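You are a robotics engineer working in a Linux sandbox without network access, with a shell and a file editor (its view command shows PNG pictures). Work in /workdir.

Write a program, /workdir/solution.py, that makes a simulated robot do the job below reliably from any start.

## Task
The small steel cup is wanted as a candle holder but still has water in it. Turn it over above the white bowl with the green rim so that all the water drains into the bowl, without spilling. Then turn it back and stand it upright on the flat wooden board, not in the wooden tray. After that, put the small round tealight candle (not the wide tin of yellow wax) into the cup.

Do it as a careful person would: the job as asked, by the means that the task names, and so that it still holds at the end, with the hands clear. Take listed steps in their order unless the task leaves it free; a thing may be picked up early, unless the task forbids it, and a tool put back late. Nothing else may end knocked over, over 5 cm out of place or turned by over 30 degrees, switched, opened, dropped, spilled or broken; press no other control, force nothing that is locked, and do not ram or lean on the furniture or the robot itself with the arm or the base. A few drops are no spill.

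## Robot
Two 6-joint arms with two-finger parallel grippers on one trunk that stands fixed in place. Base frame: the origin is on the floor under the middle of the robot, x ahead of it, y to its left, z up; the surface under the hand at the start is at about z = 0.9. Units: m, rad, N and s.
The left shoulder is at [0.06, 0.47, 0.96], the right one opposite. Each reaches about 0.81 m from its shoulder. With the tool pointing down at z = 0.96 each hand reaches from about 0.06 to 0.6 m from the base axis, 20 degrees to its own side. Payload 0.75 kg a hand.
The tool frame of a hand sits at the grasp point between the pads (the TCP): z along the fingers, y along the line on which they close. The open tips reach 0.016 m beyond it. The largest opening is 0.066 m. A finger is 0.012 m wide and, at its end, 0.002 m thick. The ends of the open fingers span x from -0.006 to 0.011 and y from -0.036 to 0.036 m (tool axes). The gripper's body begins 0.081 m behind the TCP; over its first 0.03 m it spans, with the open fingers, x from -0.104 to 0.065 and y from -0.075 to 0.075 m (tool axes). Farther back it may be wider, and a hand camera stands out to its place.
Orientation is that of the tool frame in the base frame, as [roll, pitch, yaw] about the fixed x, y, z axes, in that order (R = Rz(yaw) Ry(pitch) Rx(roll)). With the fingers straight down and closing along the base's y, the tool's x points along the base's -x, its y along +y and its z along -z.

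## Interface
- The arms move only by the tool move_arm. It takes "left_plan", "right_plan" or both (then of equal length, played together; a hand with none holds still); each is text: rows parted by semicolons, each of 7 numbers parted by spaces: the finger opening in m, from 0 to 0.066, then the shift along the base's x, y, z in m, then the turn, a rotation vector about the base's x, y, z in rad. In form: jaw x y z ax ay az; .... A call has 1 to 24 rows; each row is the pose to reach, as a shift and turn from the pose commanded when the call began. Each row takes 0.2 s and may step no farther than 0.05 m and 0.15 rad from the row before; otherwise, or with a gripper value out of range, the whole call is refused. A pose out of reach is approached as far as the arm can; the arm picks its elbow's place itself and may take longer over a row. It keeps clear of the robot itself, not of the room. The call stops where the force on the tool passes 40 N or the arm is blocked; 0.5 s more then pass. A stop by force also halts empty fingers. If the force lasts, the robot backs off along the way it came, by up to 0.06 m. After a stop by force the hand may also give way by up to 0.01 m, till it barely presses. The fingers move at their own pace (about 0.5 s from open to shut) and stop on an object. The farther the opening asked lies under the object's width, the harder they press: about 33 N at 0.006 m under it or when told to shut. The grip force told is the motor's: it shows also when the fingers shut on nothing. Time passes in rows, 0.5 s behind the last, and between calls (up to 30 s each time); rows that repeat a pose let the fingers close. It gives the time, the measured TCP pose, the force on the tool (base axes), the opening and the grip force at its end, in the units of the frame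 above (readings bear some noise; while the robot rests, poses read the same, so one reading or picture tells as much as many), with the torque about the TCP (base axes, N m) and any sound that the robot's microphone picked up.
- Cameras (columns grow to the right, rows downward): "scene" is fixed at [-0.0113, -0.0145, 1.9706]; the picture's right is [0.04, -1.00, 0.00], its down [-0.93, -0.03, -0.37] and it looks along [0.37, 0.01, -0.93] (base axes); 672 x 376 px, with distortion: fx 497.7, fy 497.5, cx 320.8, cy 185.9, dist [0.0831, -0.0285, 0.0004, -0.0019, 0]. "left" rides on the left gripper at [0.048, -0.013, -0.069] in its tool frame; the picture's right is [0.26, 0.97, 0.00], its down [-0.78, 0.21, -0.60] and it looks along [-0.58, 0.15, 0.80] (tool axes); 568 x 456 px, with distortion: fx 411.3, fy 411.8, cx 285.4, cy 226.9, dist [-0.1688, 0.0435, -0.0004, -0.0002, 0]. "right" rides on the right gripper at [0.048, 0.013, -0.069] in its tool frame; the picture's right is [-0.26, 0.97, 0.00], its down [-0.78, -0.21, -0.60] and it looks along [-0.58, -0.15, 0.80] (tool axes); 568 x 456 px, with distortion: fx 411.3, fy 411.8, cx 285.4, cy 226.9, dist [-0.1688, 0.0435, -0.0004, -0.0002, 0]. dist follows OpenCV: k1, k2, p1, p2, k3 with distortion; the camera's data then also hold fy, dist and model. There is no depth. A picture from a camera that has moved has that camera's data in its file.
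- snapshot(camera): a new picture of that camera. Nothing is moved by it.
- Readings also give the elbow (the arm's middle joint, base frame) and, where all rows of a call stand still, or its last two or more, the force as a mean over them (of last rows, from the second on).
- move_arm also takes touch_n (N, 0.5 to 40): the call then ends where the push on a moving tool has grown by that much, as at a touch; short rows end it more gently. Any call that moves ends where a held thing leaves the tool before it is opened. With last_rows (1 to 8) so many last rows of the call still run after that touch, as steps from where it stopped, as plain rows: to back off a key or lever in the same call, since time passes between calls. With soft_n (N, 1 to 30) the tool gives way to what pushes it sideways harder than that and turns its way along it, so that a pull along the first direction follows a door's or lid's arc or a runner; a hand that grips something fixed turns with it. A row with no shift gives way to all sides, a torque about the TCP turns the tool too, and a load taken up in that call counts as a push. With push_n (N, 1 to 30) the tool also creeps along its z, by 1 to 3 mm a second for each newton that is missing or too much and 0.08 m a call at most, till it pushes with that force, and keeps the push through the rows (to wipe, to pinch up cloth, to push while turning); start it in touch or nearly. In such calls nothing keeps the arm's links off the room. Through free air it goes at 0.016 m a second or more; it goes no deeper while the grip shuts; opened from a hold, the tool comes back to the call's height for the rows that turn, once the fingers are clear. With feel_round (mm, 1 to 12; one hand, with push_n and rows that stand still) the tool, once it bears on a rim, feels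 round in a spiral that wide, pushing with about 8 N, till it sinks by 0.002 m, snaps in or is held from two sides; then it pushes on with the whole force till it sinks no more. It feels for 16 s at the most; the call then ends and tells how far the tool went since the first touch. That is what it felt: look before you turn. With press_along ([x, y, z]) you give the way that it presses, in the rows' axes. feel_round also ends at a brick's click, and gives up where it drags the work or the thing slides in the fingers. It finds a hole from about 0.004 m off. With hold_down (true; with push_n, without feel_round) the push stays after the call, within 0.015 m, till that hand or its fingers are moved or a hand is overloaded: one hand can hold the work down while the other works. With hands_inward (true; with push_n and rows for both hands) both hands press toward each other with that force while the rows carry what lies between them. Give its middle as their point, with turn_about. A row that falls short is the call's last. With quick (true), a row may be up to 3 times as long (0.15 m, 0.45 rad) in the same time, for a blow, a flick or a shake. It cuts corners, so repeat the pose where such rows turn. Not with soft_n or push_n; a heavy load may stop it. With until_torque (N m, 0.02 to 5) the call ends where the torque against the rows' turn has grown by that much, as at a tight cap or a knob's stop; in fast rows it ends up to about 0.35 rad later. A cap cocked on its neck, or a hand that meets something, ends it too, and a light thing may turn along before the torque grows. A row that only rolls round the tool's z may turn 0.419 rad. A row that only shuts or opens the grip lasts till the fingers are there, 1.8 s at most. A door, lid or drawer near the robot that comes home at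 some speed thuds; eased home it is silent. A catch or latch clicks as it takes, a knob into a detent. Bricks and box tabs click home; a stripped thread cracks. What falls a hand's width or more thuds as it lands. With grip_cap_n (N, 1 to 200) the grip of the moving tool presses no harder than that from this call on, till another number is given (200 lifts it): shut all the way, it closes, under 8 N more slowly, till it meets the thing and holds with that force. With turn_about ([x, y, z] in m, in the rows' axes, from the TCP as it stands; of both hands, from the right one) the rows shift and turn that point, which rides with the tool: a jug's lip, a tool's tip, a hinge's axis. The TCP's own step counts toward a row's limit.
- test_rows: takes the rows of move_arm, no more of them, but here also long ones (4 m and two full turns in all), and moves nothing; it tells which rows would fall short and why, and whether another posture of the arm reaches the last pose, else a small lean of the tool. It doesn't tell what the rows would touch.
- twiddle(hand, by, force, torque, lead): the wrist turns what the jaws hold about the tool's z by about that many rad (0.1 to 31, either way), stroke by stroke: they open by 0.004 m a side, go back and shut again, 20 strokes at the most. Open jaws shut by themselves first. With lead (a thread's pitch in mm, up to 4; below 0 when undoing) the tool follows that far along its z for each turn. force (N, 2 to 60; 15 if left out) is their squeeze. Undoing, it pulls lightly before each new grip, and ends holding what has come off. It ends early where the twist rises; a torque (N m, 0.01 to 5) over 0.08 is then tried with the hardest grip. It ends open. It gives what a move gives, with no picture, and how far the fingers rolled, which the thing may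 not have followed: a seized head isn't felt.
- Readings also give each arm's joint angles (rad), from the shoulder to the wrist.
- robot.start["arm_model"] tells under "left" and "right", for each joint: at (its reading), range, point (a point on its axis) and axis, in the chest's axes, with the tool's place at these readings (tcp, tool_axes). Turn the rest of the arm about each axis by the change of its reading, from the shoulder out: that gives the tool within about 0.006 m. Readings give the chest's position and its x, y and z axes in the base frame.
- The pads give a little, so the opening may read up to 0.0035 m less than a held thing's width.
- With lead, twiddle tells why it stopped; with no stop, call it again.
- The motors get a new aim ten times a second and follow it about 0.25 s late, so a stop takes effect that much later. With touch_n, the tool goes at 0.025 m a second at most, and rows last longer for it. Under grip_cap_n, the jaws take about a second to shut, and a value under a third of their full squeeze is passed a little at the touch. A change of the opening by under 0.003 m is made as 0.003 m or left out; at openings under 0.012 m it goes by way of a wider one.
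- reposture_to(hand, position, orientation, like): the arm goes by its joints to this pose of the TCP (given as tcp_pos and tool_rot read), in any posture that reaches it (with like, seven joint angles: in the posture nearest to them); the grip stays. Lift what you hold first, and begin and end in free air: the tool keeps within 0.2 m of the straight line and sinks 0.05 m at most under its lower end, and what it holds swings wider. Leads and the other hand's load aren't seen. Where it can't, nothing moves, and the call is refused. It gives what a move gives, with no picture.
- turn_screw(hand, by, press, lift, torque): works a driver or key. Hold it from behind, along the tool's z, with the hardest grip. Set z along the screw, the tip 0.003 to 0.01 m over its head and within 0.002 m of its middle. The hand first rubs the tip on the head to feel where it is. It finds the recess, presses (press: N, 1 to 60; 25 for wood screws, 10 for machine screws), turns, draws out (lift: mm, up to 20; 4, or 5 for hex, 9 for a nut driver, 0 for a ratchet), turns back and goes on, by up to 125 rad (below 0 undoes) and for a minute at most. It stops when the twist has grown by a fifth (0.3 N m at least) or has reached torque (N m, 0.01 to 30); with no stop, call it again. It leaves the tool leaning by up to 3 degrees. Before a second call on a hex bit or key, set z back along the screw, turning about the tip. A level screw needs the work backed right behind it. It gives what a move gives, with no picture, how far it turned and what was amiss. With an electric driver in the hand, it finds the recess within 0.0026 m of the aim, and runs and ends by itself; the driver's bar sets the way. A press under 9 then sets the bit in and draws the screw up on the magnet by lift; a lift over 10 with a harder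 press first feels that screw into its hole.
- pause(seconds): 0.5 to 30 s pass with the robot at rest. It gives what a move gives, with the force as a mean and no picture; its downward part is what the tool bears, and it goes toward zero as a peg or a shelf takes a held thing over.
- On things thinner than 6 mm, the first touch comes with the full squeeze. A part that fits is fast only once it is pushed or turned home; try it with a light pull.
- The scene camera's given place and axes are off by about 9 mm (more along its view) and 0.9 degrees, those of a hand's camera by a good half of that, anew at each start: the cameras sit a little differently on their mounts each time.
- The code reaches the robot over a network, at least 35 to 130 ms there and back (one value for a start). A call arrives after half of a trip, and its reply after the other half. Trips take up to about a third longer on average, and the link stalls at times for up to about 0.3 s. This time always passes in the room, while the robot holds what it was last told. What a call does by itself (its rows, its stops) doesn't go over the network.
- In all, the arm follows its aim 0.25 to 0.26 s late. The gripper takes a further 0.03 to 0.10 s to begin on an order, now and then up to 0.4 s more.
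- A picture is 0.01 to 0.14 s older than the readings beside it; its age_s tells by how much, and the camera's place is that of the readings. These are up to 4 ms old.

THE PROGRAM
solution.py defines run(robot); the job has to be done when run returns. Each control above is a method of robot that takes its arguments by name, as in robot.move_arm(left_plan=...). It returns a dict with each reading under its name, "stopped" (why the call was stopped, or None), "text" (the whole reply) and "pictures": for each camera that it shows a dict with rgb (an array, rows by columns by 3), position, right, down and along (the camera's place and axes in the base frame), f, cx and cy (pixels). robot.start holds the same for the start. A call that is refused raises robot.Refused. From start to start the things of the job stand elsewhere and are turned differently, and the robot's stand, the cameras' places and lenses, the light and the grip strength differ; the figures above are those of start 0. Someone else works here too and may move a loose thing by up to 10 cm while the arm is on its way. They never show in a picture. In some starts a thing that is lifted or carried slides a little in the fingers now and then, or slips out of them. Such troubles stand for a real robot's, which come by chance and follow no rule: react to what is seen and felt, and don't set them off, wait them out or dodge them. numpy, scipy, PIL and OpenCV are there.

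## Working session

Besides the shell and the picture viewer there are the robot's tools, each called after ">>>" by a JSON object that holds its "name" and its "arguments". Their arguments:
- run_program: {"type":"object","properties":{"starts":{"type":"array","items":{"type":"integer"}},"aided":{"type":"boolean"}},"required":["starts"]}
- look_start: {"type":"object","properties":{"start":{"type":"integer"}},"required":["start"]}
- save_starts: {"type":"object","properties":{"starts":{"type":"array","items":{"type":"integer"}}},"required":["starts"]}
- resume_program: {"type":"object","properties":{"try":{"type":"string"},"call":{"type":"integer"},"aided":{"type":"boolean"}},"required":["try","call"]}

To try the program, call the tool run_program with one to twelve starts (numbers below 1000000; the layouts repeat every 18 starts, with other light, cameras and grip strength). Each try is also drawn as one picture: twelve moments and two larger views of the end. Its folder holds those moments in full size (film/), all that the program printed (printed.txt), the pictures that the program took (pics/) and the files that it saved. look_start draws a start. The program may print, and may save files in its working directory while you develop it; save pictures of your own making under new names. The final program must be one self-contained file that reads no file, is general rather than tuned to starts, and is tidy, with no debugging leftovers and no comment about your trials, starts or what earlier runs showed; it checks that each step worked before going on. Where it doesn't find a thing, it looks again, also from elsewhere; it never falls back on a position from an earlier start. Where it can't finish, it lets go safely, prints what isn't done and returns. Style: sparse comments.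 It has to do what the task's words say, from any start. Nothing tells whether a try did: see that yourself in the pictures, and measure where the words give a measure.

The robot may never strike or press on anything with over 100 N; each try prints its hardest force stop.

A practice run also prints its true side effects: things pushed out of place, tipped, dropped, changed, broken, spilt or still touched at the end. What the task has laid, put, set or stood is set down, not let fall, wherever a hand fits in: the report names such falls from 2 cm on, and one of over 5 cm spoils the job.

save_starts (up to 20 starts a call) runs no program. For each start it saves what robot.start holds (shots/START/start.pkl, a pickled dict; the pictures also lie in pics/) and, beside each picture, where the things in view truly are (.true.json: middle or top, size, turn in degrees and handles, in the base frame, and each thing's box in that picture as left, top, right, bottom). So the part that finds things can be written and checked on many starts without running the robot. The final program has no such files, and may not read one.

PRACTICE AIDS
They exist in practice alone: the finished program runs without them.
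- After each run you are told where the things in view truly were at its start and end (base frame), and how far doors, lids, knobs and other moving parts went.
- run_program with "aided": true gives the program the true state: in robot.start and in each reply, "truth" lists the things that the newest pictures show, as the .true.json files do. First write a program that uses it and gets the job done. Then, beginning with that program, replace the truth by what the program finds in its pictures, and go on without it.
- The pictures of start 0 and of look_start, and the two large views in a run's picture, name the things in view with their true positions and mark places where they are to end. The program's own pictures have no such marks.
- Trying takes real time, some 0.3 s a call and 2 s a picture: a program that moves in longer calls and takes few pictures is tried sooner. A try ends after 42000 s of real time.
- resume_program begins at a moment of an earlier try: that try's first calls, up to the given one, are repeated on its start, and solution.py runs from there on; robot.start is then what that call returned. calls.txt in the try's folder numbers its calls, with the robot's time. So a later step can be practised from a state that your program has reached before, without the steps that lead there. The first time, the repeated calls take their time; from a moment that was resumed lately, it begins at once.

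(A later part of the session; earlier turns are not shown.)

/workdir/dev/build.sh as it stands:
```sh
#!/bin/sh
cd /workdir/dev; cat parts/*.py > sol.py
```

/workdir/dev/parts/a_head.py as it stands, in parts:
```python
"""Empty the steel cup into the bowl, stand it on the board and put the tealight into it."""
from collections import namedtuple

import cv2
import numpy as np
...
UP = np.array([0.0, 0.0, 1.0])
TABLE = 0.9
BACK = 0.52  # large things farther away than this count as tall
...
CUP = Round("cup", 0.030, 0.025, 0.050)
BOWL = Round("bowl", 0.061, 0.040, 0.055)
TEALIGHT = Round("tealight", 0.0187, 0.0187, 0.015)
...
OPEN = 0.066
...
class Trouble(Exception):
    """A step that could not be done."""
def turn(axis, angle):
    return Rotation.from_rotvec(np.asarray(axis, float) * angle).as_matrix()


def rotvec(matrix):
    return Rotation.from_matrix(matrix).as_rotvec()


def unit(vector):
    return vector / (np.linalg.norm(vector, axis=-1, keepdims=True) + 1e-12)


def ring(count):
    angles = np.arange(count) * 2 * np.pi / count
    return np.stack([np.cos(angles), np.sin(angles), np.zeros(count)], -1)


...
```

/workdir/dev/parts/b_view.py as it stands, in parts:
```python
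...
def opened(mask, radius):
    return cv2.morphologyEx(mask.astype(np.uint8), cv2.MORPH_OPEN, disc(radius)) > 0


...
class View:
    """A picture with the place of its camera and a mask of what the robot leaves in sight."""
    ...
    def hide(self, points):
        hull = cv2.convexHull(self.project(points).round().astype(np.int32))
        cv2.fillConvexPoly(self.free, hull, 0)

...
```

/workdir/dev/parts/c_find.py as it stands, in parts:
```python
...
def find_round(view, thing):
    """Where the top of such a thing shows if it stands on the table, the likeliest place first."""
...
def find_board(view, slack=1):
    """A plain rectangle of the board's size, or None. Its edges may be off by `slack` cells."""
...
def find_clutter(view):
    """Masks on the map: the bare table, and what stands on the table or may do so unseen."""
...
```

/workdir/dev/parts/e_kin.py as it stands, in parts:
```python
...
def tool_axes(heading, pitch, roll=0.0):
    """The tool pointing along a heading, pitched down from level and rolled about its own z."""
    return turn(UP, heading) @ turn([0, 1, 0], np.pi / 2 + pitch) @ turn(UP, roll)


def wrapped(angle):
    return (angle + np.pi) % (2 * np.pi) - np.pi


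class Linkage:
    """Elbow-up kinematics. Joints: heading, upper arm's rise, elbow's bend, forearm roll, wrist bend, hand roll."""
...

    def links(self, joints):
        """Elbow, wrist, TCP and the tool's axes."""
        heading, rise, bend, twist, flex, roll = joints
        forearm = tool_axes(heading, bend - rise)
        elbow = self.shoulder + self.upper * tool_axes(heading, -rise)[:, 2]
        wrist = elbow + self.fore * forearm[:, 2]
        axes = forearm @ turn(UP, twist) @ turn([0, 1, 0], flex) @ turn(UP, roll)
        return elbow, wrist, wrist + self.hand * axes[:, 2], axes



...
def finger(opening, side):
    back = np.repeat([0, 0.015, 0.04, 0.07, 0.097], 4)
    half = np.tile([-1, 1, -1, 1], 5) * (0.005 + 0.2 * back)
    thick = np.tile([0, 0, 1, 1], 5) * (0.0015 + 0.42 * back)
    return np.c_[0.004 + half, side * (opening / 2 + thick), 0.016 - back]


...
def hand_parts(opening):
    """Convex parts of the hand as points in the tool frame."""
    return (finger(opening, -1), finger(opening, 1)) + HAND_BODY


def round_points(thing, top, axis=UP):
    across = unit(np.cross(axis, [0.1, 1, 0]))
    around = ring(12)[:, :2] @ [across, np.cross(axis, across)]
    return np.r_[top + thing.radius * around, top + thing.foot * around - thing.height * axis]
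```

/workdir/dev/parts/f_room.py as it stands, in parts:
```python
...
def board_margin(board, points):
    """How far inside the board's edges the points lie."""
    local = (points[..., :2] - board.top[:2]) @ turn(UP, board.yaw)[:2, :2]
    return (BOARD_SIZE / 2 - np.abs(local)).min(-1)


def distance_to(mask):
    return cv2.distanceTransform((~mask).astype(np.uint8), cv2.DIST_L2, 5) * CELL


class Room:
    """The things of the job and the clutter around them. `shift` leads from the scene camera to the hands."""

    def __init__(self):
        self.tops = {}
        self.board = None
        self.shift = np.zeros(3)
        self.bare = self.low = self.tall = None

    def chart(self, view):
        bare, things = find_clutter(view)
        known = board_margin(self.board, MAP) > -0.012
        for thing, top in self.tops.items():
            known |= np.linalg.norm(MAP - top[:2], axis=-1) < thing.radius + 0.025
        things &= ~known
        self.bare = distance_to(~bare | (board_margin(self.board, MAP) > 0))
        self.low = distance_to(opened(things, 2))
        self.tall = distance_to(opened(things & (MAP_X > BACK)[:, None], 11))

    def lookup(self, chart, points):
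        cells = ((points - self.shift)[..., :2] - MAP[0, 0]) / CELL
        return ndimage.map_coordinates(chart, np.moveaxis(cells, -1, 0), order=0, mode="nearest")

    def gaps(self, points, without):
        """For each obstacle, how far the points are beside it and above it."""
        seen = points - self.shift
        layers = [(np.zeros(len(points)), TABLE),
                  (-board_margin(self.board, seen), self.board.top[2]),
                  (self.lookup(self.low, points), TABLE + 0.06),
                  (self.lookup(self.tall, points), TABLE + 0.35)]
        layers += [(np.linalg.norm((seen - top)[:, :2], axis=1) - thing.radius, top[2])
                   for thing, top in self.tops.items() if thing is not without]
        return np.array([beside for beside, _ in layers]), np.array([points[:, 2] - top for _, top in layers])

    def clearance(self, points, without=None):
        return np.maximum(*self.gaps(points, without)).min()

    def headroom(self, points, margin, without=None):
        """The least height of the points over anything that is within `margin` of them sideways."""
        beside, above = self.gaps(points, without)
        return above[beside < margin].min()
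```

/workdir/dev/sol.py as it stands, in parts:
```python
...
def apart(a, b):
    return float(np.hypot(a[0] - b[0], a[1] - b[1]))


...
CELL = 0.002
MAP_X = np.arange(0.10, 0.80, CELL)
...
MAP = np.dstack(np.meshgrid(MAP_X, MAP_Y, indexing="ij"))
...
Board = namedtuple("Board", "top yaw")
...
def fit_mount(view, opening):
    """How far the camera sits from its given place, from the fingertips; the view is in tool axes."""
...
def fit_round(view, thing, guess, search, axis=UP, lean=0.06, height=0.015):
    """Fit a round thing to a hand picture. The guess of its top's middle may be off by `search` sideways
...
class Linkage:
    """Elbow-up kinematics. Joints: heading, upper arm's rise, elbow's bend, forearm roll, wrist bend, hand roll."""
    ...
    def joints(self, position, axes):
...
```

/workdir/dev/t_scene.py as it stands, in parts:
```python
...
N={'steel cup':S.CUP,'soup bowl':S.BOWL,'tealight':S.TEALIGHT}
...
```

View /tmp/m0.png

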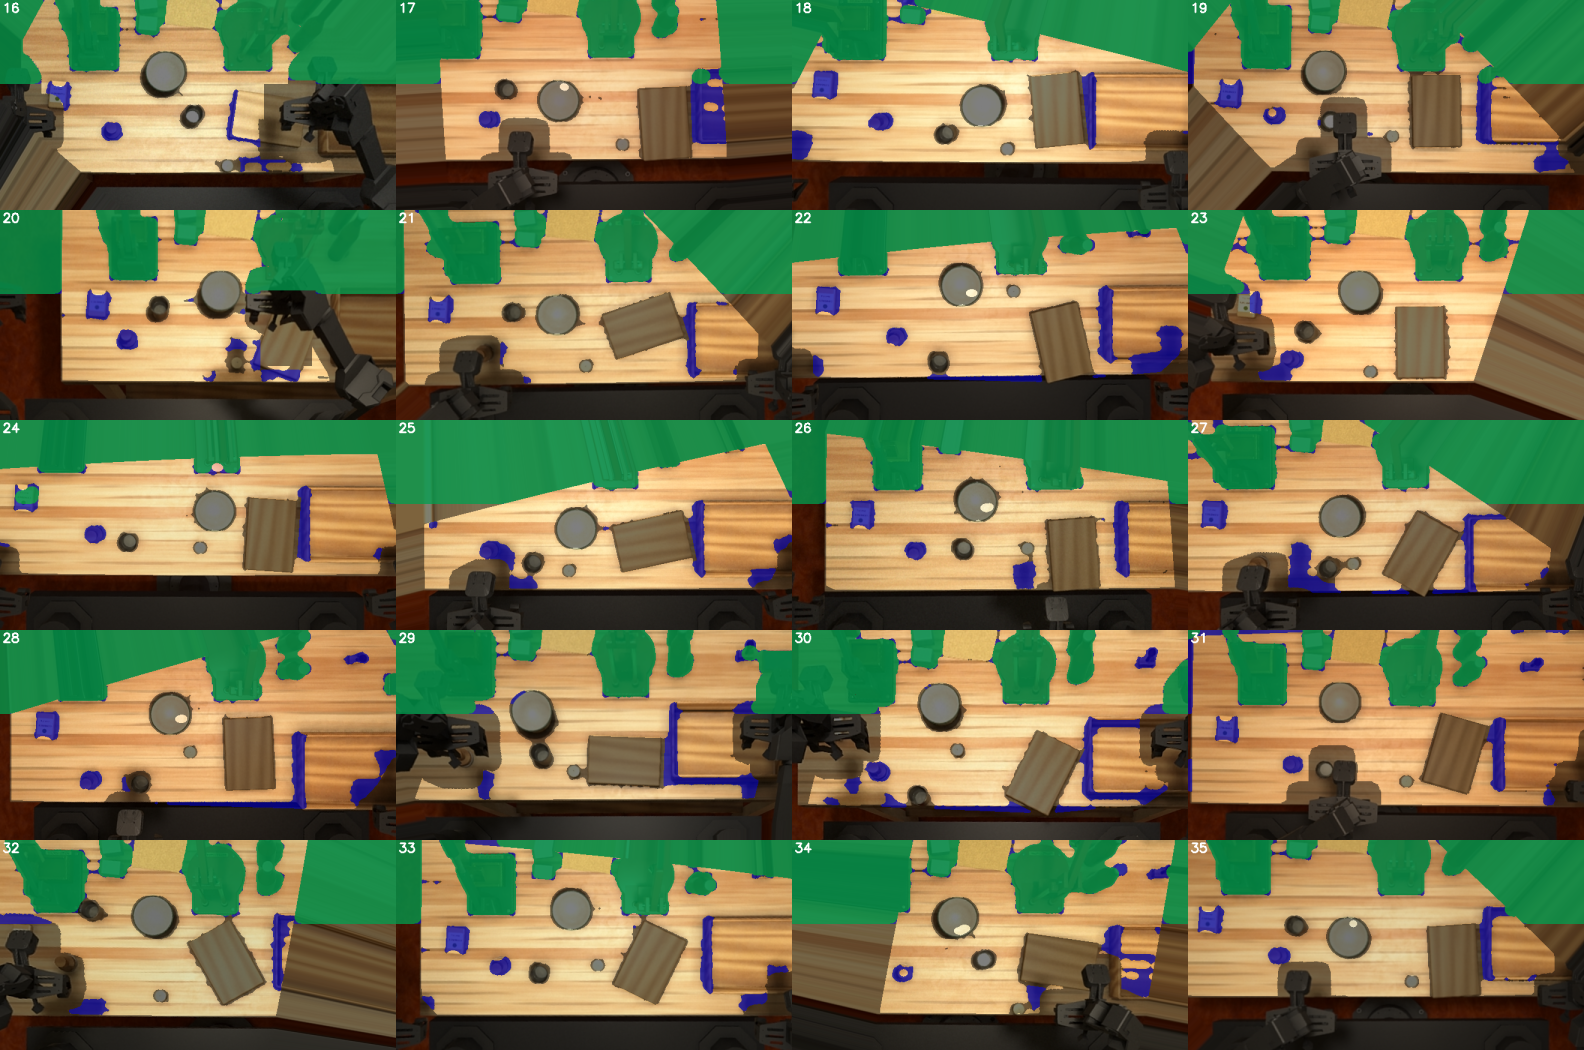

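```bash
cd /workdir/dev; python3 - <<'E'
import pickle,numpy as np
from scipy.spatial.transform import Rotation as Rot
import sol as S
d=pickle.load(open('/workdir/shots/0/start.pkl','rb'));print(d.keys());print(d['arm_model']['left']['range'],d['arm_model']['right']['range'])
print({k:v for k,v in d['pictures']['left'].items() if k!='rgb'})
for s in range(38):
    d=pickle.load(open(f'/workdir/shots/{s}/start.pkl','rb'))
    for side in('left','right'):
        K=S.Linkage(d['arm_model'][side],d['chest position']);p=np.array(d[side+'_tcp_pos']);R=Rot.from_euler('xyz',d[side+'_tool_rot']).as_matrix()
        if S.apart(p,K.shoulder+[0.24,0,0])>0.02: print(s,side[0],p.round(2),K.joints(p,R).round(1),end=' | ')
E
cat /workdir/runs/005_start0/calls.txt | head -5
```

```text
dict_keys(['stopped', 'text', 'clock', 'left_tcp_pos', 'left_tool_rot', 'left_wrist_force', 'left_wrist_torque', 'left_grip_width', 'left_gripper_force', 'left_joint angles', 'left_elbow', 'right_tcp_pos', 'right_tool_rot', 'right_wrist_force', 'right_wrist_torque', 'right_grip_width', 'right_gripper_force', 'right_joint angles', 'right_elbow', 'chest position', 'chest axes', 'pictures', 'arm_model'])
[[-3.05433, 3.05433], [-1.81514, 1.22173], [0.0, 0.0], [0.03491, 3.10669], [-3.05433, 3.05433], [-1.8326, 2.19911], [-3.05433, 3.05433]] [[-3.05433, 3.05433], [-1.81514, 1.22173], [0.0, 0.0], [0.03491, 3.10669], [-3.05433, 3.05433], [-1.8326, 2.19911], [-3.05433, 3.05433]]
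{'position': array([0.2532, 0.4587, 1.2272]), 'right': array([-2.545e-01,  9.670e-01,  5.000e-04]), 'down': array([0.7799, 0.2049, 0.5915]), 'along': array([ 0.5719,  0.1509, -0.8064]), 'f': 411.3, 'cx': 285.4, 'cy': 226.9, 'fy': 411.8, 'dist': array([-0.1688,  0.0435, -0.0004, -0.0002,  0.    ]), 'model': 'radial', 'age_s': 0.026}
1 l [0.25 0.15 1.2 ] [-1.   1.2  0.6  0.   2.2 -1. ] | 2 r [ 0.28 -0.21  1.2 ] [ 0.9  1.3  0.8 -0.   2.1  0.9] | 3 l [0.28 0.22 1.2 ] [-0.9  1.3  0.8 -0.   2.1 -0.9] | 5 l [0.27 0.23 1.2 ] [-0.9  1.4  0.9 -0.   2.1 -0.9] | 6 l [0.25 0.14 1.2 ] [-1.   1.1  0.5 -0.   2.2 -1. ] | 7 l [0.3  0.19 1.2 ] [-0.9  1.2  0.6  0.   2.1 -0.9] | 8 r [ 0.29 -0.2   1.2 ] [ 0.9  1.2  0.7 -0.   2.1  0.9] | 9 l [0.31 0.29 1.2 ] [-0.6  1.4  0.9  0.   2.1 -0.6] | 10 l [0.29 0.21 1.2 ] [-0.9  1.3  0.7 -0.   2.1 -0.9] | 11 l [0.28 0.21 1.2 ] [-0.9  1.3  0.8  0.   2.1 -0.9] | 12 l [0.3  0.29 1.2 ] [-0.6  1.5  1.  -0.   2.1 -0.6] | 13 l [0.28 0.22 1.2 ] [-0.9  1.3  0.8  0.   2.1 -0.9] | 14 l [0.3  0.29 1.2 ] [-0.6  1.4  1.  -0.   2.1 -0.6] | 15 l [0.25 0.15 1.2 ] [-1.   1.2  0.6 -0.   2.1 -1. ] | 16 r [ 0.3  -0.19  1.2 ] [ 0.9  1.2  0.6 -0.   2.1  0.9] | 17 l [0.26 0.13 1.2 ] [-1.   1.1  0.5  0.   2.2 -1. ] | 19 l [0.25 0.15 1.2 ] [-1.   1.2  0.6 -0.   2.2 -1. ] | 20 r [ 0.3  -0.19  1.2 ] [ 0.9  1.2  0.6 -0.   2.1  0.9] | 21 l [0.29 0.21 1.2 ] [-0.9  1.3  0.8 -0.   2.1 -0.9] | 23 l [0.3  0.29 1.2 ] [-0.6  1.4  1.  -0.   2.1 -0.6] | 25 l [0.29 0.21 1.2 ] [-0.9  1.3  0.8  0.   2.1 -0.9] | 26 r [ 0.25 -0.14  1.2 ] [ 1.   1.1  0.5 -0.   2.2  1. ] | 27 l [0.3 0.2 1.2] [-0.9  1.2  0.7  0.   2.1 -0.9] | 28 l [0.25 0.14 1.2 ] [-1.   1.1  0.5  0.   2.2 -1. ] | 29 l [0.27 0.23 1.2 ] [-0.9  1.4  0.9  0.   2.1 -0.9] | 30 l [0.3 0.3 1.2] [-0.6  1.5  1.  -0.   2.1 -0.6] | 31 l [0.26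 0.14 1.2 ] [-1.   1.1  0.5  0.   2.2 -1. ] | 32 l [0.3  0.29 1.2 ] [-0.6  1.4  1.  -0.   2.1 -0.6] | 34 r [ 0.25 -0.14  1.2 ] [ 1.   1.1  0.5 -0.   2.2  1. ] | 35 l [0.25 0.15 1.2 ] [-1.   1.1  0.6  0.   2.2 -1. ] | 36 l [0.26 0.13 1.2 ] [-1.   1.1  0.5 -0.   2.2 -1. ] | 37 l [0.29 0.21 1.2 ] [-0.9  1.3  0.8  0.   2.1 -0.9] | 1 3.2 s move_arm
2 4.0 s move_arm
3 5.6 s pause
4 6.7 s move_arm
5 7.5 s move_arm
```

```bash
cd /workdir/dev; python3 - <<'E'
r=open('parts/f_room.py').read()
i=r.index('class Room')
r=r[:i]+'''class Room:
    """Where the things of the job are, and how far each spot of the map is from the clutter around them."""

    def __init__(self):
        self.tops = {}
        self.board = None
        self.origin = MAP[0, 0]
        self.bare = self.low = self.tall = None

    def chart(self, view):
        bare, things = find_clutter(view)
        known = board_margin(self.board, MAP) > -0.012
        for thing, top in self.tops.items():
            known |= np.linalg.norm(MAP - top[:2], axis=-1) < thing.radius + 0.025
        things &= ~known
        self.origin = MAP[0, 0]
        self.bare = distance_to(~bare | known)
        self.low = distance_to(opened(things, 2))
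        self.tall = distance_to(opened(things & (MAP_X > BACK)[:, None], 11))

    def shift(self, by):
        self.tops = {thing: top + by for thing, top in self.tops.items()}
        self.board = Board(self.board.top + by, self.board.yaw)
        self.origin = self.origin + by[:2]

    def lookup(self, chart, points):
        cells = (points[:, :2] - self.origin) / CELL
        return ndimage.map_coordinates(chart, cells.T, order=0, mode="nearest")

    def gaps(self, points, without):
        """For each obstacle, how far the points are beside it and above it."""
        layers = [(np.zeros(len(points)), TABLE),
                  (-board_margin(self.board, points), self.board.top[2]),
                  (self.lookup(self.low, points), TABLE + 0.06),
                  (self.lookup(self.tall, points), TABLE + 0.35)]
        layers += [(np.linalg.norm((points - top)[:, :2], axis=1) - thing.radius, top[2])
                   for thing, top in self.tops.items() if thing is not without]
        return np.array([beside for beside, _ in layers]), np.array([points[:, 2] - top for _, top in layers])

    def crowding(self, points, without):
        """From 0 with room to spare to over 1 at a touch; the table and the board don't count."""
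        clear = np.maximum(*self.gaps(points, without))[2:].min()
        return max(1 - clear / 0.035, 0) ** 2

    def headroom(self, points, margin, without):
        """The least height of the points over anything that is within `margin` of them sideways."""
        beside, above = self.gaps(points, without)
        return above[beside < margin].min()

'''
open('parts/f_room.py','w').write(r)
k=open('parts/e_kin.py').read()
k=k.replace('''def wrapped(angle):
    return (angle + np.pi) % (2 * np.pi) - np.pi


''','''def swing(start, end):
    """The least turn that takes one direction to another."""
    normal = np.cross(start, end)
    return turn(unit(normal), np.arctan2(np.linalg.norm(normal), start @ end))


def ahead_of(axes):
    return unit(np.cross(axes[:, 1], UP))


def eased(count):
    share = np.arange(1, count + 1) / count
    return share * share * (3 - 2 * share)


JOINT_RANGE = np.array([[-2.4, -0.1, 0.5, -2.8, 0.25, -2.8], [2.4, 2.7, 2.6, 2.8, 2.0, 2.8]])
SPAN = 0.585


''')
k=k.replace('''    def links(self, joints):''','''    def strain(self, position, axes):
        """0 for an easy posture, 1 at the end of a joint's range, infinite beyond."""
        joints = self.joints(position, axes)
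        slack = np.minimum(joints - JOINT_RANGE[0], JOINT_RANGE[1] - joints).min()
        return np.inf if slack < 0 else max(1 - slack / 0.3, 0) ** 2

    def within_reach(self, position, axes):
        """The position, drawn in on its level as far as the arm's length demands."""
        wrist = position - self.hand * axes[:, 2] - self.shoulder
        excess = np.hypot(*wrist[:2]) - np.sqrt(max(SPAN ** 2 - wrist[2] ** 2, 0.01))
        return position - max(excess, 0) * unit(wrist * [1, 1, 0])

    def links(self, joints):''')
k+='''
class Held:
    """A thing in the fingers: its top and axis in the tool frame, and the tool's axes that keep it upright."""

    def __init__(self, thing, top, axis, stance):
        self.thing, self.top, self.axis, self.stance = thing, top, axis, stance

    def pose(self, top, heading):
        axes = turn(UP, heading) @ self.stance
        return top - axes @ self.top, axes

    def points(self):
        return round_points(self.thing, self.top, self.axis)

'''
open('parts/e_kin.py','w').write(k)
E
cat > parts/g_arm.py <<'E'

# ---------------------------------------------------------------- moving an arm

CARRY = 1.04
BRISK, GENTLE, SLOW = 0.2, 0.11, 0.045
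BALL = np.r_[ring(8), [UP, -UP]]


class Arm:
    """Moves by joint paths, aiming each joint past its goal by what friction holds back."""

    def __init__(self, robot, side):
        self.robot, self.side = robot, side
        self.linkage = Linkage(robot.start["arm_model"][side], robot.start["chest position"])
        self.read(robot.start)
        self.aim = self.joints.copy()
        self.learnt = np.zeros((2, 6))
        self.mount = np.zeros(3)
        self.jaw = OPEN
        self.held = None

    def read(self, reply):
        self.position = np.array(reply[self.side + "_tcp_pos"], float)
        self.axes = Rotation.from_euler("xyz", reply[self.side + "_tool_rot"]).as_matrix()
        self.width = float(reply[self.side + "_grip_width"])
        self.joints = self.linkage.joints(self.position, self.axes)

    def friction(self, joints):
        """Reading minus aim of each joint while it rises and while it falls."""
        lever = apart(self.linkage.links(joints)[1], self.linkage.shoulder)
        return np.array([[-0.003, -0.072 * lever, 0.003, -0.004, -0.010, -0.005],
                         [0.003, 0.008, 0.021, 0.004, 0.005, 0.005]])

    def send(self, aims, **options):
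        poses = [self.linkage.links(self.aim)[2:] + (self.aim,)]
        for aim in aims:
            (before, was, last), (position, axes) = poses[-1], self.linkage.links(aim)[2:]
            parts = int(max(np.linalg.norm(position - before) / 0.047, np.linalg.norm(rotvec(axes @ was.T)) / 0.14)) + 1
            for step in np.linspace(last, aim, parts + 1)[1:]:
                poses.append(self.linkage.links(step)[2:] + (step,))
        for first in range(0, len(poses) - 1, 24):
            (origin, base, _), *part = poses[first:first + 25]
            rows = [np.r_[self.jaw, position - origin, rotvec(axes @ base.T)] for position, axes, _ in part]
            plan = "; ".join(" ".join(f"{value:.5f}" for value in row) for row in rows)
            reply = self.robot.move_arm(**{self.side + "_plan": plan}, **options)
            self.read(reply)
            self.aim = part[-1][2]
            if reply["stopped"]:
                self.aim = self.joints - self.friction(self.joints).mean(0)
                raise Trouble(f"the {self.side} arm stopped: {reply['stopped']}")

    def follow(self, path, learn=True):
        at, lag = self.joints, self.joints - self.aim
        sense = np.zeros(6)
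        aims = []
        for joints in path:
            moved = np.abs(joints - at) > 0.0015
            sense = np.where(moved, np.sign(joints - at), sense)
            at = np.where(moved, joints, at)
            rising, falling = self.friction(joints) + self.learnt
            lag = np.where(sense > 0, rising, np.where(sense < 0, falling, lag))
            aims.append(joints - lag)
        self.send(aims)
        if learn:
            found = np.clip(self.joints - self.aim - self.friction(self.joints), -0.025, 0.025)
            self.learnt = np.where([sense > 0, sense < 0], found, self.learnt)

    def line(self, start, end, speed):
        shift, spin = end[0] - start[0], rotvec(end[1] @ start[1].T)
        seconds = 1.5 * max(np.linalg.norm(shift) / speed, np.linalg.norm(spin) / min(5 * speed, 0.65))
        poses = [(start[0] + share * shift, turn(spin, share) @ start[1]) for share in eased(int(seconds / 0.2) + 2)]
        return [self.linkage.joints(self.linkage.within_reach(*pose), pose[1]) for pose in poses]

    def move(self, *poses, speed=BRISK, within=None):
        """Goes straight from pose to pose, and corrects until it is `within` that distance of the last."""
        path = []
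        for start, end in zip(((self.position, self.axes),) + poses, poses):
            leg = self.line(start, end, speed)
            if path and len(path) + len(leg) > 22:
                self.follow(path)
                path = []
            path += leg
        self.follow(path)
        goal = self.linkage.links(path[-1])[2]
        for _ in range(3):
            if within is None or np.linalg.norm(self.position - goal) < within:
                break
            self.follow(path[-1:])
        if np.linalg.norm(self.position - goal) > 0.03:
            raise Trouble(f"the {self.side} arm is held back")

    def travel(self, position, axes, speed=BRISK, within=None):
        """Goes to a pose, above everything low on the table."""
        poses = [(position, axes)]
        if apart(position, self.position) > 0.03:
            if position[2] < CARRY - 0.012:
                poses.insert(0, (np.r_[position[:2], CARRY], axes))
            if self.position[2] < CARRY - 0.012:
                poses.insert(0, (np.r_[self.position[:2], CARRY], self.axes))
        self.move(*poses, speed=speed, within=within)

    def lower(self, depth):
        """Sinks in small steps until the hand stays behind its aim; tells whether it does."""
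        start, axes = self.position, self.axes
        for drop in np.arange(0.005, depth + 0.005, 0.005):
            self.follow([self.linkage.joints(start - UP * (drop - back), axes) for back in (0.0025, 0)], learn=False)
            if self.position[2] > start[2] - drop + 0.0045:
                return True
        return False

    def grip(self, opening, force=200):
        self.jaw = opening
        self.send([self.aim], grip_cap_n=force)

    def park(self):
        """Rests above its own side of the table; tells whether it had to move."""
        home = self.linkage.shoulder + [0.24, 0, 0.2], tool_axes(0, np.pi / 2)
        if np.linalg.norm(self.position - home[0]) < 0.03:
            return False
        self.travel(*home)
        return True

    def points(self, position, axes, opening, held=None):
        """The hand, what it holds and the forearm's underside at a pose."""
        elbow, wrist = self.linkage.links(self.linkage.joints(position, axes))[:2]
        hand = np.concatenate(hand_parts(opening) + ((held.points(),) if held else ()))
        return np.r_[position + hand @ axes.T, np.linspace(wrist, elbow, 8) - 0.04 * UP]

    def hide_from(self, view):
        elbow, wrist = self.linkage.links(self.joints)[:2]
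        for part in hand_parts(self.width) + ((self.held.points(),) if self.held else ()):
            view.hide(((self.position + part @ self.axes.T)[:, None] + 0.015 * BALL).reshape(-1, 3))
        for a, b in ((self.linkage.shoulder, elbow), (elbow, wrist)):
            view.hide(np.r_[a + 0.06 * BALL, b + 0.06 * BALL])

    def picture(self):
        return View(self.robot.snapshot(camera=self.side)["pictures"][self.side])

    def calibrate(self):
        view = self.picture()
        view.position, view.axes = (view.position - self.position) @ self.axes, self.axes.T @ view.axes
        offset, share = fit_mount(view, self.width)
        if share > 0.5:
            self.mount = offset
        return share > 0.5

    def view(self):
        view = self.picture()
        view.position = view.position + self.axes @ self.mount
        for side in (-1, 1):
            view.hide(self.position + finger(self.width, side) @ self.axes.T)
        return view

    def look(self, thing, guess, search, axis=UP, **spread):
        """A sighting of the thing near the guess, or None."""
        view = self.view()
        if self.held and self.held.thing is not thing:
            view.hide(self.position + self.held.points() @ self.axes.T)
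        seen = fit_round(view, thing, guess, search, axis, **spread)
        return seen if seen.support > 0.55 and seen.shown > 0.2 else None

E
cat > parts/h_plan.py <<'E'

# ---------------------------------------------------------------- planning

# The point of the tool that is brought onto a thing's axis, and how far under the thing's top.
GRIPS = {CUP: (np.array([0.003, 0, 0.002]), 0.020), TEALIGHT: (np.array([0.0045, 0, 0.016]), 0.006)}
SLEWS = np.radians([0, 15, -15, 30, -30, 45, -45, 60, -60])
POUR_TILTS = np.radians(np.arange(0, 161, 10))

Choice = namedtuple("Choice", "cost value")
NO_CHOICE = Choice(np.inf, None)


def cheapest(choices):
    return min(choices, key=lambda choice: choice.cost, default=NO_CHOICE)


def planned_hold(thing, pitch):
    stance = tool_axes(0, pitch)
    pad, depth = GRIPS[thing]
    return Held(thing, pad + depth * UP @ stance, UP @ stance, stance)


def approach(thing, top, axes, up=UP):
    """TCP positions for a far look, a near look, just before the grasp and at the grasp."""
    pad, depth = GRIPS[thing]
    grasp = top - depth * up - axes @ pad
    if thing is CUP:
        return top + axes @ [0.015, 0, -0.08], top + axes @ [0.012, 0, -0.04], grasp - 0.024 * ahead_of(axes), grasp
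    return top + axes @ [0.02, 0, -0.085], top + axes @ [0, 0, -0.045], grasp + 0.014 * up, grasp


def best_heading(arm, room, held, top):
    """The heading from which the hand best takes or leaves a thing at this top."""
    choices = []
    for slew in SLEWS:
        heading = arm.linkage.heading(top) + slew
        position, axes = held.pose(top, heading)
        stops = approach(held.thing, top, axes)[1:3] + (position,)
        cost = max(arm.linkage.strain(stop, axes) for stop in stops) + 0.5 * slew ** 2
        if cost < cheapest(choices).cost:
            points = np.concatenate([arm.points(stop, axes, OPEN) for stop in stops[1:]])
            choices.append(Choice(cost + 4 * room.crowding(points, held.thing), heading))
    return cheapest(choices)


def pour_poses(arm, room, held, heading, side):
    """Tool poses that tip the cup toward `side` of the heading, its lip low over the bowl."""
    toward = turn(UP, heading + side)[:, 0]
    upright = turn(UP, heading) @ held.stance
    lip = held.top + CUP.radius * toward @ upright
    poses = []
    for tilt in POUR_TILTS:
        axes = turn(np.cross(UP, toward), tilt) @ upright
        position = room.tops[BOWL] + 0.03 * UP - 0.012 * toward - axes @ lip
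        if arm.linkage.strain(position + 0.03 * UP, axes) == np.inf and tilt < 1.6:
            return None
        points = arm.points(position, axes, 2 * CUP.radius, held)
        poses.append((position + UP * max(0.022 - room.headroom(points, 0.02, CUP), 0), axes))
    heights = np.array([position[2] for position, _ in poses])
    heights = ndimage.uniform_filter1d(ndimage.maximum_filter1d(heights, 3), 3, mode="nearest")
    return [(np.r_[position[:2], height], axes) for (position, axes), height in zip(poses, heights)]


def best_pour(arm, room, held):
    choices = []
    for slew in np.radians([15, -15, 25, -25, 35, -35, 45, -45, 60, -60]):
        for side in np.radians([35, -35, 45, -45, 55, -55, 65, -65]):
            poses = pour_poses(arm, room, held, arm.linkage.heading(room.tops[BOWL]) + slew, side)
            if poses is None:
                continue
            joints = np.array([arm.linkage.joints(*pose) for pose in poses])
            strain = max(arm.linkage.strain(*pose) for pose in poses)
            jump = np.abs(np.diff(joints, axis=0)).max()
            fall = np.mean([position[2] for position, _ in poses[5:10]]) - room.tops[BOWL][2]
            cost = strain + 4 * max(jump - 0.25, 0) + 30 * fall + 2 * (abs(side) - 0.85) ** 2
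            if jump < 0.6 and cost < cheapest(choices).cost:
                points = np.concatenate([arm.points(*pose, 2 * CUP.radius) for pose in poses[::2]])
                choices.append(Choice(cost + 4 * room.crowding(points, CUP), poses))
    return cheapest(choices)


def best_spot(arm, room, held, spots, costs):
    """The top position and heading for setting the held thing down on one of the spots."""
    best = NO_CHOICE
    for index in np.argsort(costs):
        if costs[index] >= best.cost:
            break
        top = spots[index] + held.thing.height * UP
        way = best_heading(arm, room, held, top)
        best = cheapest([best, Choice(costs[index] + way.cost, (top, way.value))])
    return best


def distances(spots, point):
    return np.linalg.norm((spots - point)[:, :2], axis=1)


def board_spot(arm, room, held, filler):
    """A place well inside the board's edges that the arm `filler` reaches from above."""
    grid = np.array([[x, y, 0] for x in np.linspace(-0.07, 0.07, 11) for y in np.linspace(-0.028, 0.028, 5)])
    spots = room.board.top + grid @ turn(UP, room.board.yaw).T
    beyond = np.maximum(distances(spots, filler.linkage.shoulder) - 0.49, 0)
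    return best_spot(arm, room, held, spots, 60 * beyond + 1.2 * ((grid[:, :2] / [0.07, 0.035]) ** 2).sum(1))


def relay_spot(arm, room, held, other):
    """A bare place on the table where the other arm can take the thing over."""
    spots = np.array([[x, y, TABLE] for x in np.arange(0.2, 0.53, 0.015) for y in np.arange(-0.24, 0.25, 0.015)])
    space = room.lookup(room.bare, spots) - held.thing.radius
    if held.thing in room.tops:
        space = np.minimum(space, 1)
    for thing, top in room.tops.items():
        if thing is not held.thing:
            space = np.minimum(space, distances(spots, top) - thing.radius - held.thing.radius)
    space = np.minimum(space, -board_margin(room.board, spots) - held.thing.radius)
    easy = 0.58 if held.thing is CUP else 0.51
    beyond = np.maximum(distances(spots, other.linkage.shoulder) - easy, 0)
    good = (space > 0.012) & (beyond < 0.07) & (distances(spots, arm.linkage.shoulder) < easy + 0.12)
    costs = 25 * beyond + 3 * np.maximum(1 - space / 0.045, 0) ** 2
    return best_spot(arm, room, held, spots[good], costs[good])

E
./build.sh; cat > t_plan.py <<'E'
from t_scene import *
class Rb: pass
def setup(s):
    d=pickle.load(open(f'/workdir/shots/{s}/start.pkl','rb'));T={t['name']:t for t in json.load(open(f'/workdir/shots/{s}/pics/000_scene.true.json'))['things']}
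    rb=Rb();rb.start=d;arms=[S.Arm(rb,'left'),S.Arm(rb,'right')];v=S.View(d['pictures']['scene'])
    for a in arms:a.hide_from(v)
    r=S.Room()
    for n,th in N.items():
        F=[p for p in S.find_round(v,th) if S.apart(p,T[n]['centre'])<0.04]
        r.tops[th]=F[0] if F else np.r_[T[n]['centre'][:2],0.9+th.height]
    b=T['dry cheese board'];r.board=S.find_board(v) or S.Board(np.r_[b['centre'][:2],0.92],np.radians(b['yaw']));r.chart(v)
    r.shift(np.r_[(np.array(T['soup bowl']['centre'])-r.tops[S.BOWL])[:2],0])
    return arms,r
if __name__=='__main__':
  for s in range(18):
    arms,r=setup(s);t0=time.time()
    for a in arms:
        line=''
        for p in(45,50,55,60,65):
            h=S.planned_hold(S.CUP,np.radians(p));g=S.best_heading(a,r,h,r.tops[S.CUP])
            if g.cost==np.inf: continue
            po=S.best_pour(a,r,h);b=S.board_spot(a,r,h,arms[1]);re=S.relay_spot(a,r,h,arms[a is arms[0]])
            line+=f' {p}: g{g.cost:.1f} p{po.cost:.1f} b{b.cost:.1f} r{re.cost:.1f} |'
        if line:print(s,a.side[0],line,round(time.time()-t0))
E
python3 t_plan.py
```

```text
0 l  45: g0.1 p2.5 binf r0.9 | 50: g0.1 p2.5 binf r0.9 | 55: g0.1 p2.7 binf r0.8 | 60: g0.0 p3.1 binf r0.8 | 65: g0.0 p3.8 binf r0.8 | 2
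0 r  45: g0.8 p2.8 b0.3 r1.3 | 50: g1.2 p3.2 b0.2 r1.1 | 2
1 l  45: g4.1 pinf b1.1 r1.2 | 50: g4.1 pinf b1.8 r1.0 | 55: g2.9 pinf b2.9 r0.8 | 60: g2.3 pinf binf r0.8 | 65: g2.2 pinf binf r0.7 | 3
2 l  45: g1.3 pinf binf r0.1 | 50: g1.0 pinf binf r0.0 | 55: g1.1 pinf binf r0.0 | 60: g1.0 pinf binf r0.0 | 65: g0.6 pinf binf r0.0 | 1
2 r  45: g1.5 p2.8 b0.1 r0.1 | 1
3 l  45: g1.7 p2.5 b0.5 r1.2 | 50: g1.7 p2.4 b0.9 r1.4 | 55: g1.4 p2.5 b1.4 r2.9 | 60: g0.7 p2.5 b2.1 r2.9 | 65: g0.4 p2.8 binf r2.7 | 3
4 l  45: g4.1 p2.5 binf r0.1 | 50: g4.1 p2.6 binf r0.0 | 55: g3.9 p3.1 binf r0.0 | 60: g3.2 p3.7 binf r0.0 | 65: g3.1 pinf binf r0.0 | 3
4 r  45: g1.8 pinf b0.5 r0.1 | 50: g2.8 pinf b0.2 r0.1 | 55: g3.6 pinf b0.1 r0.0 | 60: g4.1 pinf b0.0 r0.0 | 3
5 l  45: g4.1 p2.5 b0.0 r1.0 | 50: g4.1 p2.5 b0.0 r0.9 | 55: g3.6 p2.6 b0.0 r0.7 | 60: g3.6 p2.9 b0.2 r0.6 | 65: g3.4 p3.5 b0.5 r0.6 | 2
6 l  45: g4.1 pinf binf r1.4 | 50: g4.1 pinf binf r1.4 | 55: g3.2 pinf binf r1.3 | 60: g2.3 pinf binf r1.3 | 65: g1.7 pinf binf r1.4 | 1
7 l  45: g4.1 p2.5 b0.7 r1.2 | 50: g4.0 p2.4 b0.9 r1.1 | 55: g3.7 p2.5 b1.5 r0.9 | 60: g3.1 p2.5 b2.7 r0.8 | 65: g3.2 p2.8 binf r0.8 | 3
7 r  45: g4.6 p3.3 b0.3 r0.8 | 3
8 l  45: g0.3 pinf binf r0.1 | 50: g0.3 pinf binf r0.1 | 55: g0.3 pinf binf r0.0 | 60: g0.3 pinf binf r0.0 | 65: g0.1 pinf binf r0.0 | 1
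8 r  45: g0.1 pinf b0.4 r0.4 | 50: g0.0 pinf b0.2 r0.3 | 55: g0.0 pinf b0.0 r0.6 | 60: g0.0 pinf b0.0 r1.2 | 65: g0.1 pinf b0.0 r1.0 | 2
9 l  45: g3.0 p2.5 b1.5 r4.1 | 50: g2.2 p2.4 b1.2 r3.4 | 55: g1.2 p2.5 b1.4 r2.9 | 60: g0.6 p2.5 b1.7 r2.7 | 65: g0.7 p2.8 b1.3 r2.5 | 4
9 r  45: g3.6 pinf b1.3 r2.2 | 50: g3.1 pinf b1.0 r2.0 | 5
10 l  45: g4.1 p2.5 b0.5 r1.3 | 50: g4.1 p2.5 b1.0 r1.3 | 55: g4.1 p2.6 b1.7 r1.1 | 60: g4.0 p2.9 b4.5 r1.1 | 65: g3.7 p3.4 binf r1.0 | 2
10 r  45: g4.4 pinf b0.3 r1.0 | 2
11 l  45: g2.2 p2.7 b0.0 r0.9 | 50: g1.6 p2.6 b0.0 r1.6 | 55: g1.2 p2.9 b0.0 r2.0 | 60: g1.0 p4.0 b0.1 r2.4 | 65: g0.6 pinf b0.3 r3.1 | 3
11 r  45: g2.0 pinf b0.2 r1.3 | 50: g1.4 pinf b0.2 r1.3 | 3
12 l  45: g4.3 p8.6 b0.8 r0.2 | 50: g4.2 pinf b1.2 r0.1 | 55: g4.1 pinf b1.6 r0.0 | 60: g4.0 pinf b2.6 r0.0 | 65: g3.1 pinf b4.7 r0.0 | 3
13 l  45: g4.1 p2.9 b1.9 r0.1 | 50: g4.1 p2.9 b2.7 r0.0 | 55: g4.1 p2.7 binf r0.0 | 60: g4.0 p3.1 binf r0.0 | 65: g3.7 p3.3 binf r0.0 | 2
14 l  45: g1.0 p2.5 b0.1 r1.0 | 50: g2.1 p2.5 b0.2 r1.0 | 55: g2.3 p2.6 b0.4 r1.0 | 60: g3.2 p3.0 b0.8 r0.8 | 65: g4.0 pinf b1.7 r0.8 | 2
15 l  45: g4.1 pinf b0.9 r0.3 | 50: g4.1 pinf b1.4 r0.3 | 55: g3.9 pinf b2.1 r0.2 | 60: g3.6 pinf binf r0.1 | 65: g3.6 pinf binf r0.1 | 1
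16 l  45: g0.1 pinf b2.6 r0.5 | 50: g0.1 pinf binf r0.5 | 55: g0.0 pinf binf r0.5 | 60: g0.0 pinf binf r0.4 | 65: g0.0 pinf binf r0.4 | 2
16 r  45: g0.1 pinf b0.4 r0.0 | 50: g0.0 pinf b0.4 r0.0 | 55: g0.0 pinf b0.4 r0.0 | 60: g0.0 pinf b0.3 r0.0 | 65: g0.0 pinf b0.2 r0.0 | 3
17 l  45: g3.0 p2.5 binf r0.2 | 50: g2.5 p2.4 binf r0.2 | 55: g2.6 p2.5 binf r0.1 | 60: g2.6 p2.5 binf r0.1 | 65: g2.0 p2.8 binf r0.1 | 3
```

```bash
cd /workdir/dev; cat > /tmp/t.py <<'E'
import sys;sys.path.insert(0,'/workdir/dev')
from t_plan import *
for s,ai in((1,0),(6,0),(8,0),(15,0),(2,0)):
    arms,r=setup(s);a=arms[ai];print('layout',s,round(S.apart(r.tops[S.BOWL],a.linkage.shoulder),2))
    for p in(45,55):
      h=S.planned_hold(S.CUP,np.radians(p));res=[]
      for slew in range(-90,91,10):
        for side in (35,-35,50,-50,65,-65,80,-80,100,-100,120,-120):
            hd=a.linkage.heading(r.tops[S.BOWL])+np.radians(slew);tw=S.turn(S.UP,hd+np.radians(side))[:,0];U=S.turn(S.UP,hd)@h.stance;lip=h.top+0.03*tw@U;J=[];Z=[];ok=-1
            for t in S.POUR_TILTS:
                A=S.turn(np.cross(S.UP,tw),t)@U;P=r.tops[S.BOWL]+0.03*S.UP-0.012*tw-A@lip;up=max(0.022-r.headroom(a.points(P,A,0.06,h),0.02,S.CUP),0);P=P+S.UP*up
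                q=a.linkage.joints(P,A)
                if a.linkage.strain(P,A)==np.inf or (J and np.abs(q-J[-1]).max()>0.6):break
                J.append(q);Z.append(up);ok=round(np.degrees(t))
            res.append((ok,slew,side,q,up,np.max(Z[5:10]) if len(Z)>9 else 9))
      for lo,hi in((0,55),(60,85),(90,130)):
        b=max((x for x in res if lo<=abs(x[2])<=hi),key=lambda x:x[0]-x[5]);print('  ',p,b[:3],b[3].round(2),round(b[4],3),round(b[5],3))
E
python3 /tmp/t.py
```

```text
layout 1 0.55
   45 (120, -10, -50) [-0.85  0.45  0.49  1.67  1.86  0.94] 0.087 0.02
   45 (160, 0, -65) [-0.82  0.71  1.08  2.17  1.67  0.8 ] 0.152 0.02
   45 (160, 20, -100) [-0.64  0.91  1.55  2.8   1.49 -0.11] 0.152 0.054
   55 (50, 10, -50) [-0.7   0.55  0.42  0.75  1.92  0.07] 0.013 9
   55 (160, 20, -80) [-0.76  0.64  1.08  2.4   1.76  0.6 ] 0.153 0.04
   55 (160, 30, -100) [-0.68  0.75  1.34  2.68  1.69  0.07] 0.151 0.054
layout 6 0.68
   45 (10, -30, 50) [-0.76  0.37  0.   -0.51  1.58  0.45] 0.037 9
   45 (160, -10, -80) [-1.04  0.54  0.82  2.61  1.11  0.23] 0.149 0.034
   45 (150, 10, -100) [-0.95  0.54  0.87  2.95  1.13 -0.24] 0.152 0.054
   55 (0, -30, 35) [-0.79  0.39  0.   -0.34  1.61  0.52] 0.04 9
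   55 (-1, -90, 65) [-0.69  0.57  0.   -0.73  2.14  1.37] 0.248 9
   55 (-1, -90, 100) [-0.72  0.32  0.   -0.65  1.92  1.52] 0.042 9
layout 8 0.64
   45 (50, 40, 50) [-0.69  0.65  0.   -0.43  1.61 -1.1 ] 0.213 9
   45 (50, 20, -80) [-0.98  0.48  0.46  1.09  1.45 -0.19] 0.013 9
   45 (160, 30, -100) [-0.91  0.6   0.98  2.66  1.32  0.15] 0.152 0.054
   55 (10, -30, 50) [-0.64  0.49  0.   -0.44  1.85  0.38] 0.102 9
   55 (40, 10, 80) [-0.62  0.57  0.   -0.69  1.49 -0.51] 0.187 9
   55 (140, 30, -120) [-0.82  0.51  0.89  2.94  1.43 -0.62] 0.156 0.077
layout 15 0.66
   45 (30, -10, -50) [-0.71  0.56  0.35  0.41  1.36  0.32] 0.027 9
   45 (160, -10, -80) [-0.81  0.64  1.01  2.62  1.2   0.19] 0.149 0.034
   45 (160, 20, -100) [-0.76  0.6   0.99  2.8   1.24 -0.04] 0.152 0.054
   55 (10, -20, 35) [-0.57  0.41  0.   -0.3   1.73  0.28] 0.037 9
   55 (10, -20, 65) [-0.56  0.41  0.05 -0.45  1.59  0.25] 0.037 9
   55 (150, 10, -100) [-0.74  0.51  0.87  2.9   1.35 -0.21] 0.151 0.054
layout 2 0.71
   45 (0, -30, 35) [-0.78  0.36  0.   -0.44  1.44  0.55] 0.04 9
   45 (0, -20, 65) [-0.84  0.41  0.14 -0.4   1.23  0.36] 0.04 9
   45 (-1, -90, 100) [-0.71  0.27  0.   -0.82  1.9   1.51] 0.042 9
   55 (-1, -90, 35) [-0.69  0.3   0.   -0.64  1.93  1.57] 0.042 9
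   55 (-1, -90, 65) [-0.71  0.3   0.   -0.64  1.92  1.55] 0.042 9
   55 (-1, -90, 100) [-0.75  0.31  0.   -0.64  1.91  1.52] 0.042 9
```

```bash
cd /workdir/dev; python3 - <<'E'
p=open('parts/h_plan.py').read()
i=p.index('def pour_poses');j=p.index('def best_spot')
p=p[:i]+'''def pour_poses(arm, room, held, side, slew, drift):
    """Tool poses that tip the cup toward `side` of the fingers, its lip low over the bowl, or None.

    Tipping swings the tool round; all but the share `drift` of that is undone to keep the wrist within reach."""
    bowl = room.tops[BOWL]
    toward = turn(UP, side)[:, 0]
    lip = held.top + CUP.radius * toward @ held.stance
    poses = []
    for tilt in POUR_TILTS:
        tipped = turn(np.cross(UP, toward), tilt) @ held.stance
        heading = turn(UP, arm.linkage.heading(bowl) + slew - (1 - drift) * np.arctan2(tipped[1, 2], tipped[0, 2]))
        axes = heading @ tipped
        position = bowl + 0.03 * UP - 0.01 * heading @ toward - axes @ lip
        position += UP * max(0.022 - room.headroom(arm.points(position, axes, 2 * CUP.radius, held), 0.02, CUP), 0)
        if arm.linkage.strain(position, axes) == np.inf:
            return None
        poses.append((position, axes))
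    heights = np.array([position[2] for position, _ in poses])
    heights = np.maximum(heights, ndimage.gaussian_filter1d(heights, 1, mode="nearest"))
    return [(np.r_[position[:2], height], axes) for (position, axes), height in zip(poses, heights)]


def best_pour(arm, room, held):
    choices = []
    for sense, side, slew, drift in product((1, -1), np.radians([45, 58, 70]), np.radians([0, 14, 28]), (0.2, 0.45, 0.7)):
        poses = pour_poses(arm, room, held, -sense * side, sense * slew, drift)
        if poses is None:
            continue
        jump = np.abs(np.diff([arm.linkage.joints(*pose) for pose in poses], axis=0)).max()
        fall = np.mean([position[2] for position, _ in poses[5:10]]) - room.tops[BOWL][2] - 0.06
        cost = max(arm.linkage.strain(*pose) for pose in poses) + 4 * max(jump - 0.25, 0) + 30 * fall
        cost += 2 * (side - 0.9) ** 2 - 0.3 * drift
        if jump < 0.6 and cost < cheapest(choices).cost:
            points = np.concatenate([arm.points(*pose, 2 * CUP.radius)[:-24] for pose in poses[::2]])
            choices.append(Choice(cost + 4 * room.crowding(points, CUP), poses))
            LAST[cost + 4 * room.crowding(points, CUP)] = (round(np.degrees(-sense * side)), round(np.degrees(slew)), drift, round(jump,2), round(fall,3))
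    return cheapest(choices)
LAST = {}

'''+p[j:]
p=p.replace("[:-24]","").replace("""    if held.thing in room.tops:
        space = np.minimum(space, 1)
""","")
open('parts/h_plan.py','w').write(p)
a=open('parts/a_head.py').read()
a=a.replace("from collections import namedtuple\n","from collections import namedtuple\nfrom itertools import product\n")
open('parts/a_head.py','w').write(a)
E
./build.sh; cat > /tmp/t.py <<'E'
import sys;sys.path.insert(0,'/workdir/dev')
from t_plan import *
for s in range(18):
    arms,r=setup(s);t0=time.time()
    for a in arms:
        line=''
        for p in(45,55,65):
            h=S.planned_hold(S.CUP,np.radians(p));po=S.best_pour(a,r,h)
            if po.value: line+=f' {p}: p{po.cost:.1f} {S.LAST[po.cost]}|'.replace('np.float64','')
        if line:print(s,a.side[0],round(S.apart(r.tops[S.BOWL],a.linkage.shoulder),2),line,round(time.time()-t0))
E
python3 /tmp/t.py
```

```text
0 l 0.6  45: p0.4 (45, 14, 0.45, (0.22), (-0.001))| 55: p0.5 (58, 0, 0.7, (0.17), (0.003))| 65: p1.2 (-70, 0, 0.7, (0.2), (0.013))| 2
0 r 0.64  45: p0.6 (58, 0, 0.45, (0.26), (0.0))| 55: p1.4 (70, 0, 0.7, (0.19), (0.011))| 2
1 l 0.55  45: p0.4 (-58, 14, 0.7, (0.17), (0.001))| 55: p0.5 (-58, 28, 0.45, (0.24), (0.003))| 1
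2 r 0.58  45: p0.4 (45, 14, 0.45, (0.22), (-0.001))| 55: p0.4 (45, 0, 0.45, (0.23), (-0.001))| 65: p0.8 (58, 0, 0.7, (0.18), (0.009))| 1
3 l 0.53  45: p0.5 (-45, 14, 0.45, (0.24), (-0.001))| 55: p0.4 (-45, 0, 0.45, (0.24), (-0.001))| 65: p0.7 (-45, 0, 0.45, (0.29), (0.001))| 2
4 l 0.62  45: p0.4 (-58, 0, 0.7, (0.17), (0.0))| 55: p0.7 (-58, 0, 0.7, (0.17), (0.003))| 1
5 l 0.59  45: p0.4 (-45, 14, 0.45, (0.22), (-0.001))| 55: p0.5 (-58, 0, 0.7, (0.17), (0.003))| 65: p1.1 (-70, 0, 0.7, (0.2), (0.013))| 1
6 l 0.68  45: p2.2 (-70, 14, 0.2, (0.3), (0.007))| 0
6 r 0.6  45: p0.4 (45, 14, 0.45, (0.22), (-0.001))| 55: p0.5 (58, 0, 0.7, (0.17), (0.003))| 65: p1.1 (70, 0, 0.7, (0.2), (0.013))| 1
7 l 0.56  45: p0.4 (-45, 0, 0.7, (0.19), (-0.001))| 55: p0.4 (-45, 0, 0.7, (0.18), (-0.001))| 65: p0.6 (-45, 0, 0.7, (0.18), (0.001))| 1
7 r 0.65  45: p0.6 (58, 0, 0.45, (0.26), (0.0))| 55: p1.7 (70, 0, 0.7, (0.19), (0.011))| 2
8 l 0.64  45: p0.7 (-58, 14, 0.45, (0.19), (0.0))| 55: p1.9 (-70, 28, 0.2, (0.3), (0.01))| 0
9 l 0.53  45: p0.5 (45, 14, 0.45, (0.24), (-0.001))| 55: p0.4 (45, 0, 0.45, (0.24), (-0.001))| 65: p0.7 (45, 0, 0.45, (0.29), (0.001))| 2
10 l 0.59  45: p0.4 (-45, 14, 0.45, (0.22), (-0.001))| 55: p0.5 (-58, 0, 0.7, (0.17), (0.003))| 65: p1.1 (-70, 0, 0.7, (0.2), (0.013))| 1
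11 l 0.52  45: p0.5 (-45, 14, 0.45, (0.24), (-0.001))| 55: p0.4 (-45, 0, 0.45, (0.24), (-0.001))| 65: p0.9 (-58, 14, 0.45, (0.25), (0.01))| 1
12 l 0.57  45: p0.4 (-45, 0, 0.7, (0.19), (-0.001))| 55: p0.4 (-45, 14, 0.45, (0.24), (-0.001))| 65: p0.7 (-58, 0, 0.7, (0.18), (0.01))| 1
13 l 0.59  45: p0.4 (-45, 14, 0.45, (0.22), (-0.001))| 55: p0.4 (-45, 0, 0.45, (0.23), (-0.001))| 65: p0.8 (-58, 0, 0.7, (0.18), (0.01))| 1
14 l 0.6  45: p0.4 (-58, 0, 0.7, (0.18), (0.0))| 55: p0.5 (-58, 0, 0.7, (0.17), (0.003))| 65: p1.2 (-58, 0, 0.45, (0.26), (0.01))| 1
15 l 0.66  45: p0.9 (-70, 0, 0.7, (0.19), (0.007))| 0
16 l 0.6  45: p0.4 (-45, 14, 0.45, (0.22), (-0.001))| 55: p0.5 (-58, 0, 0.7, (0.17), (0.003))| 65: p1.1 (-70, 0, 0.7, (0.2), (0.013))| 1
17 l 0.55  45: p0.4 (45, 0, 0.7, (0.19), (-0.001))| 55: p0.4 (45, 14, 0.45, (0.24), (-0.001))| 65: p0.7 (45, 0, 0.7, (0.18), (0.001))| 2
```

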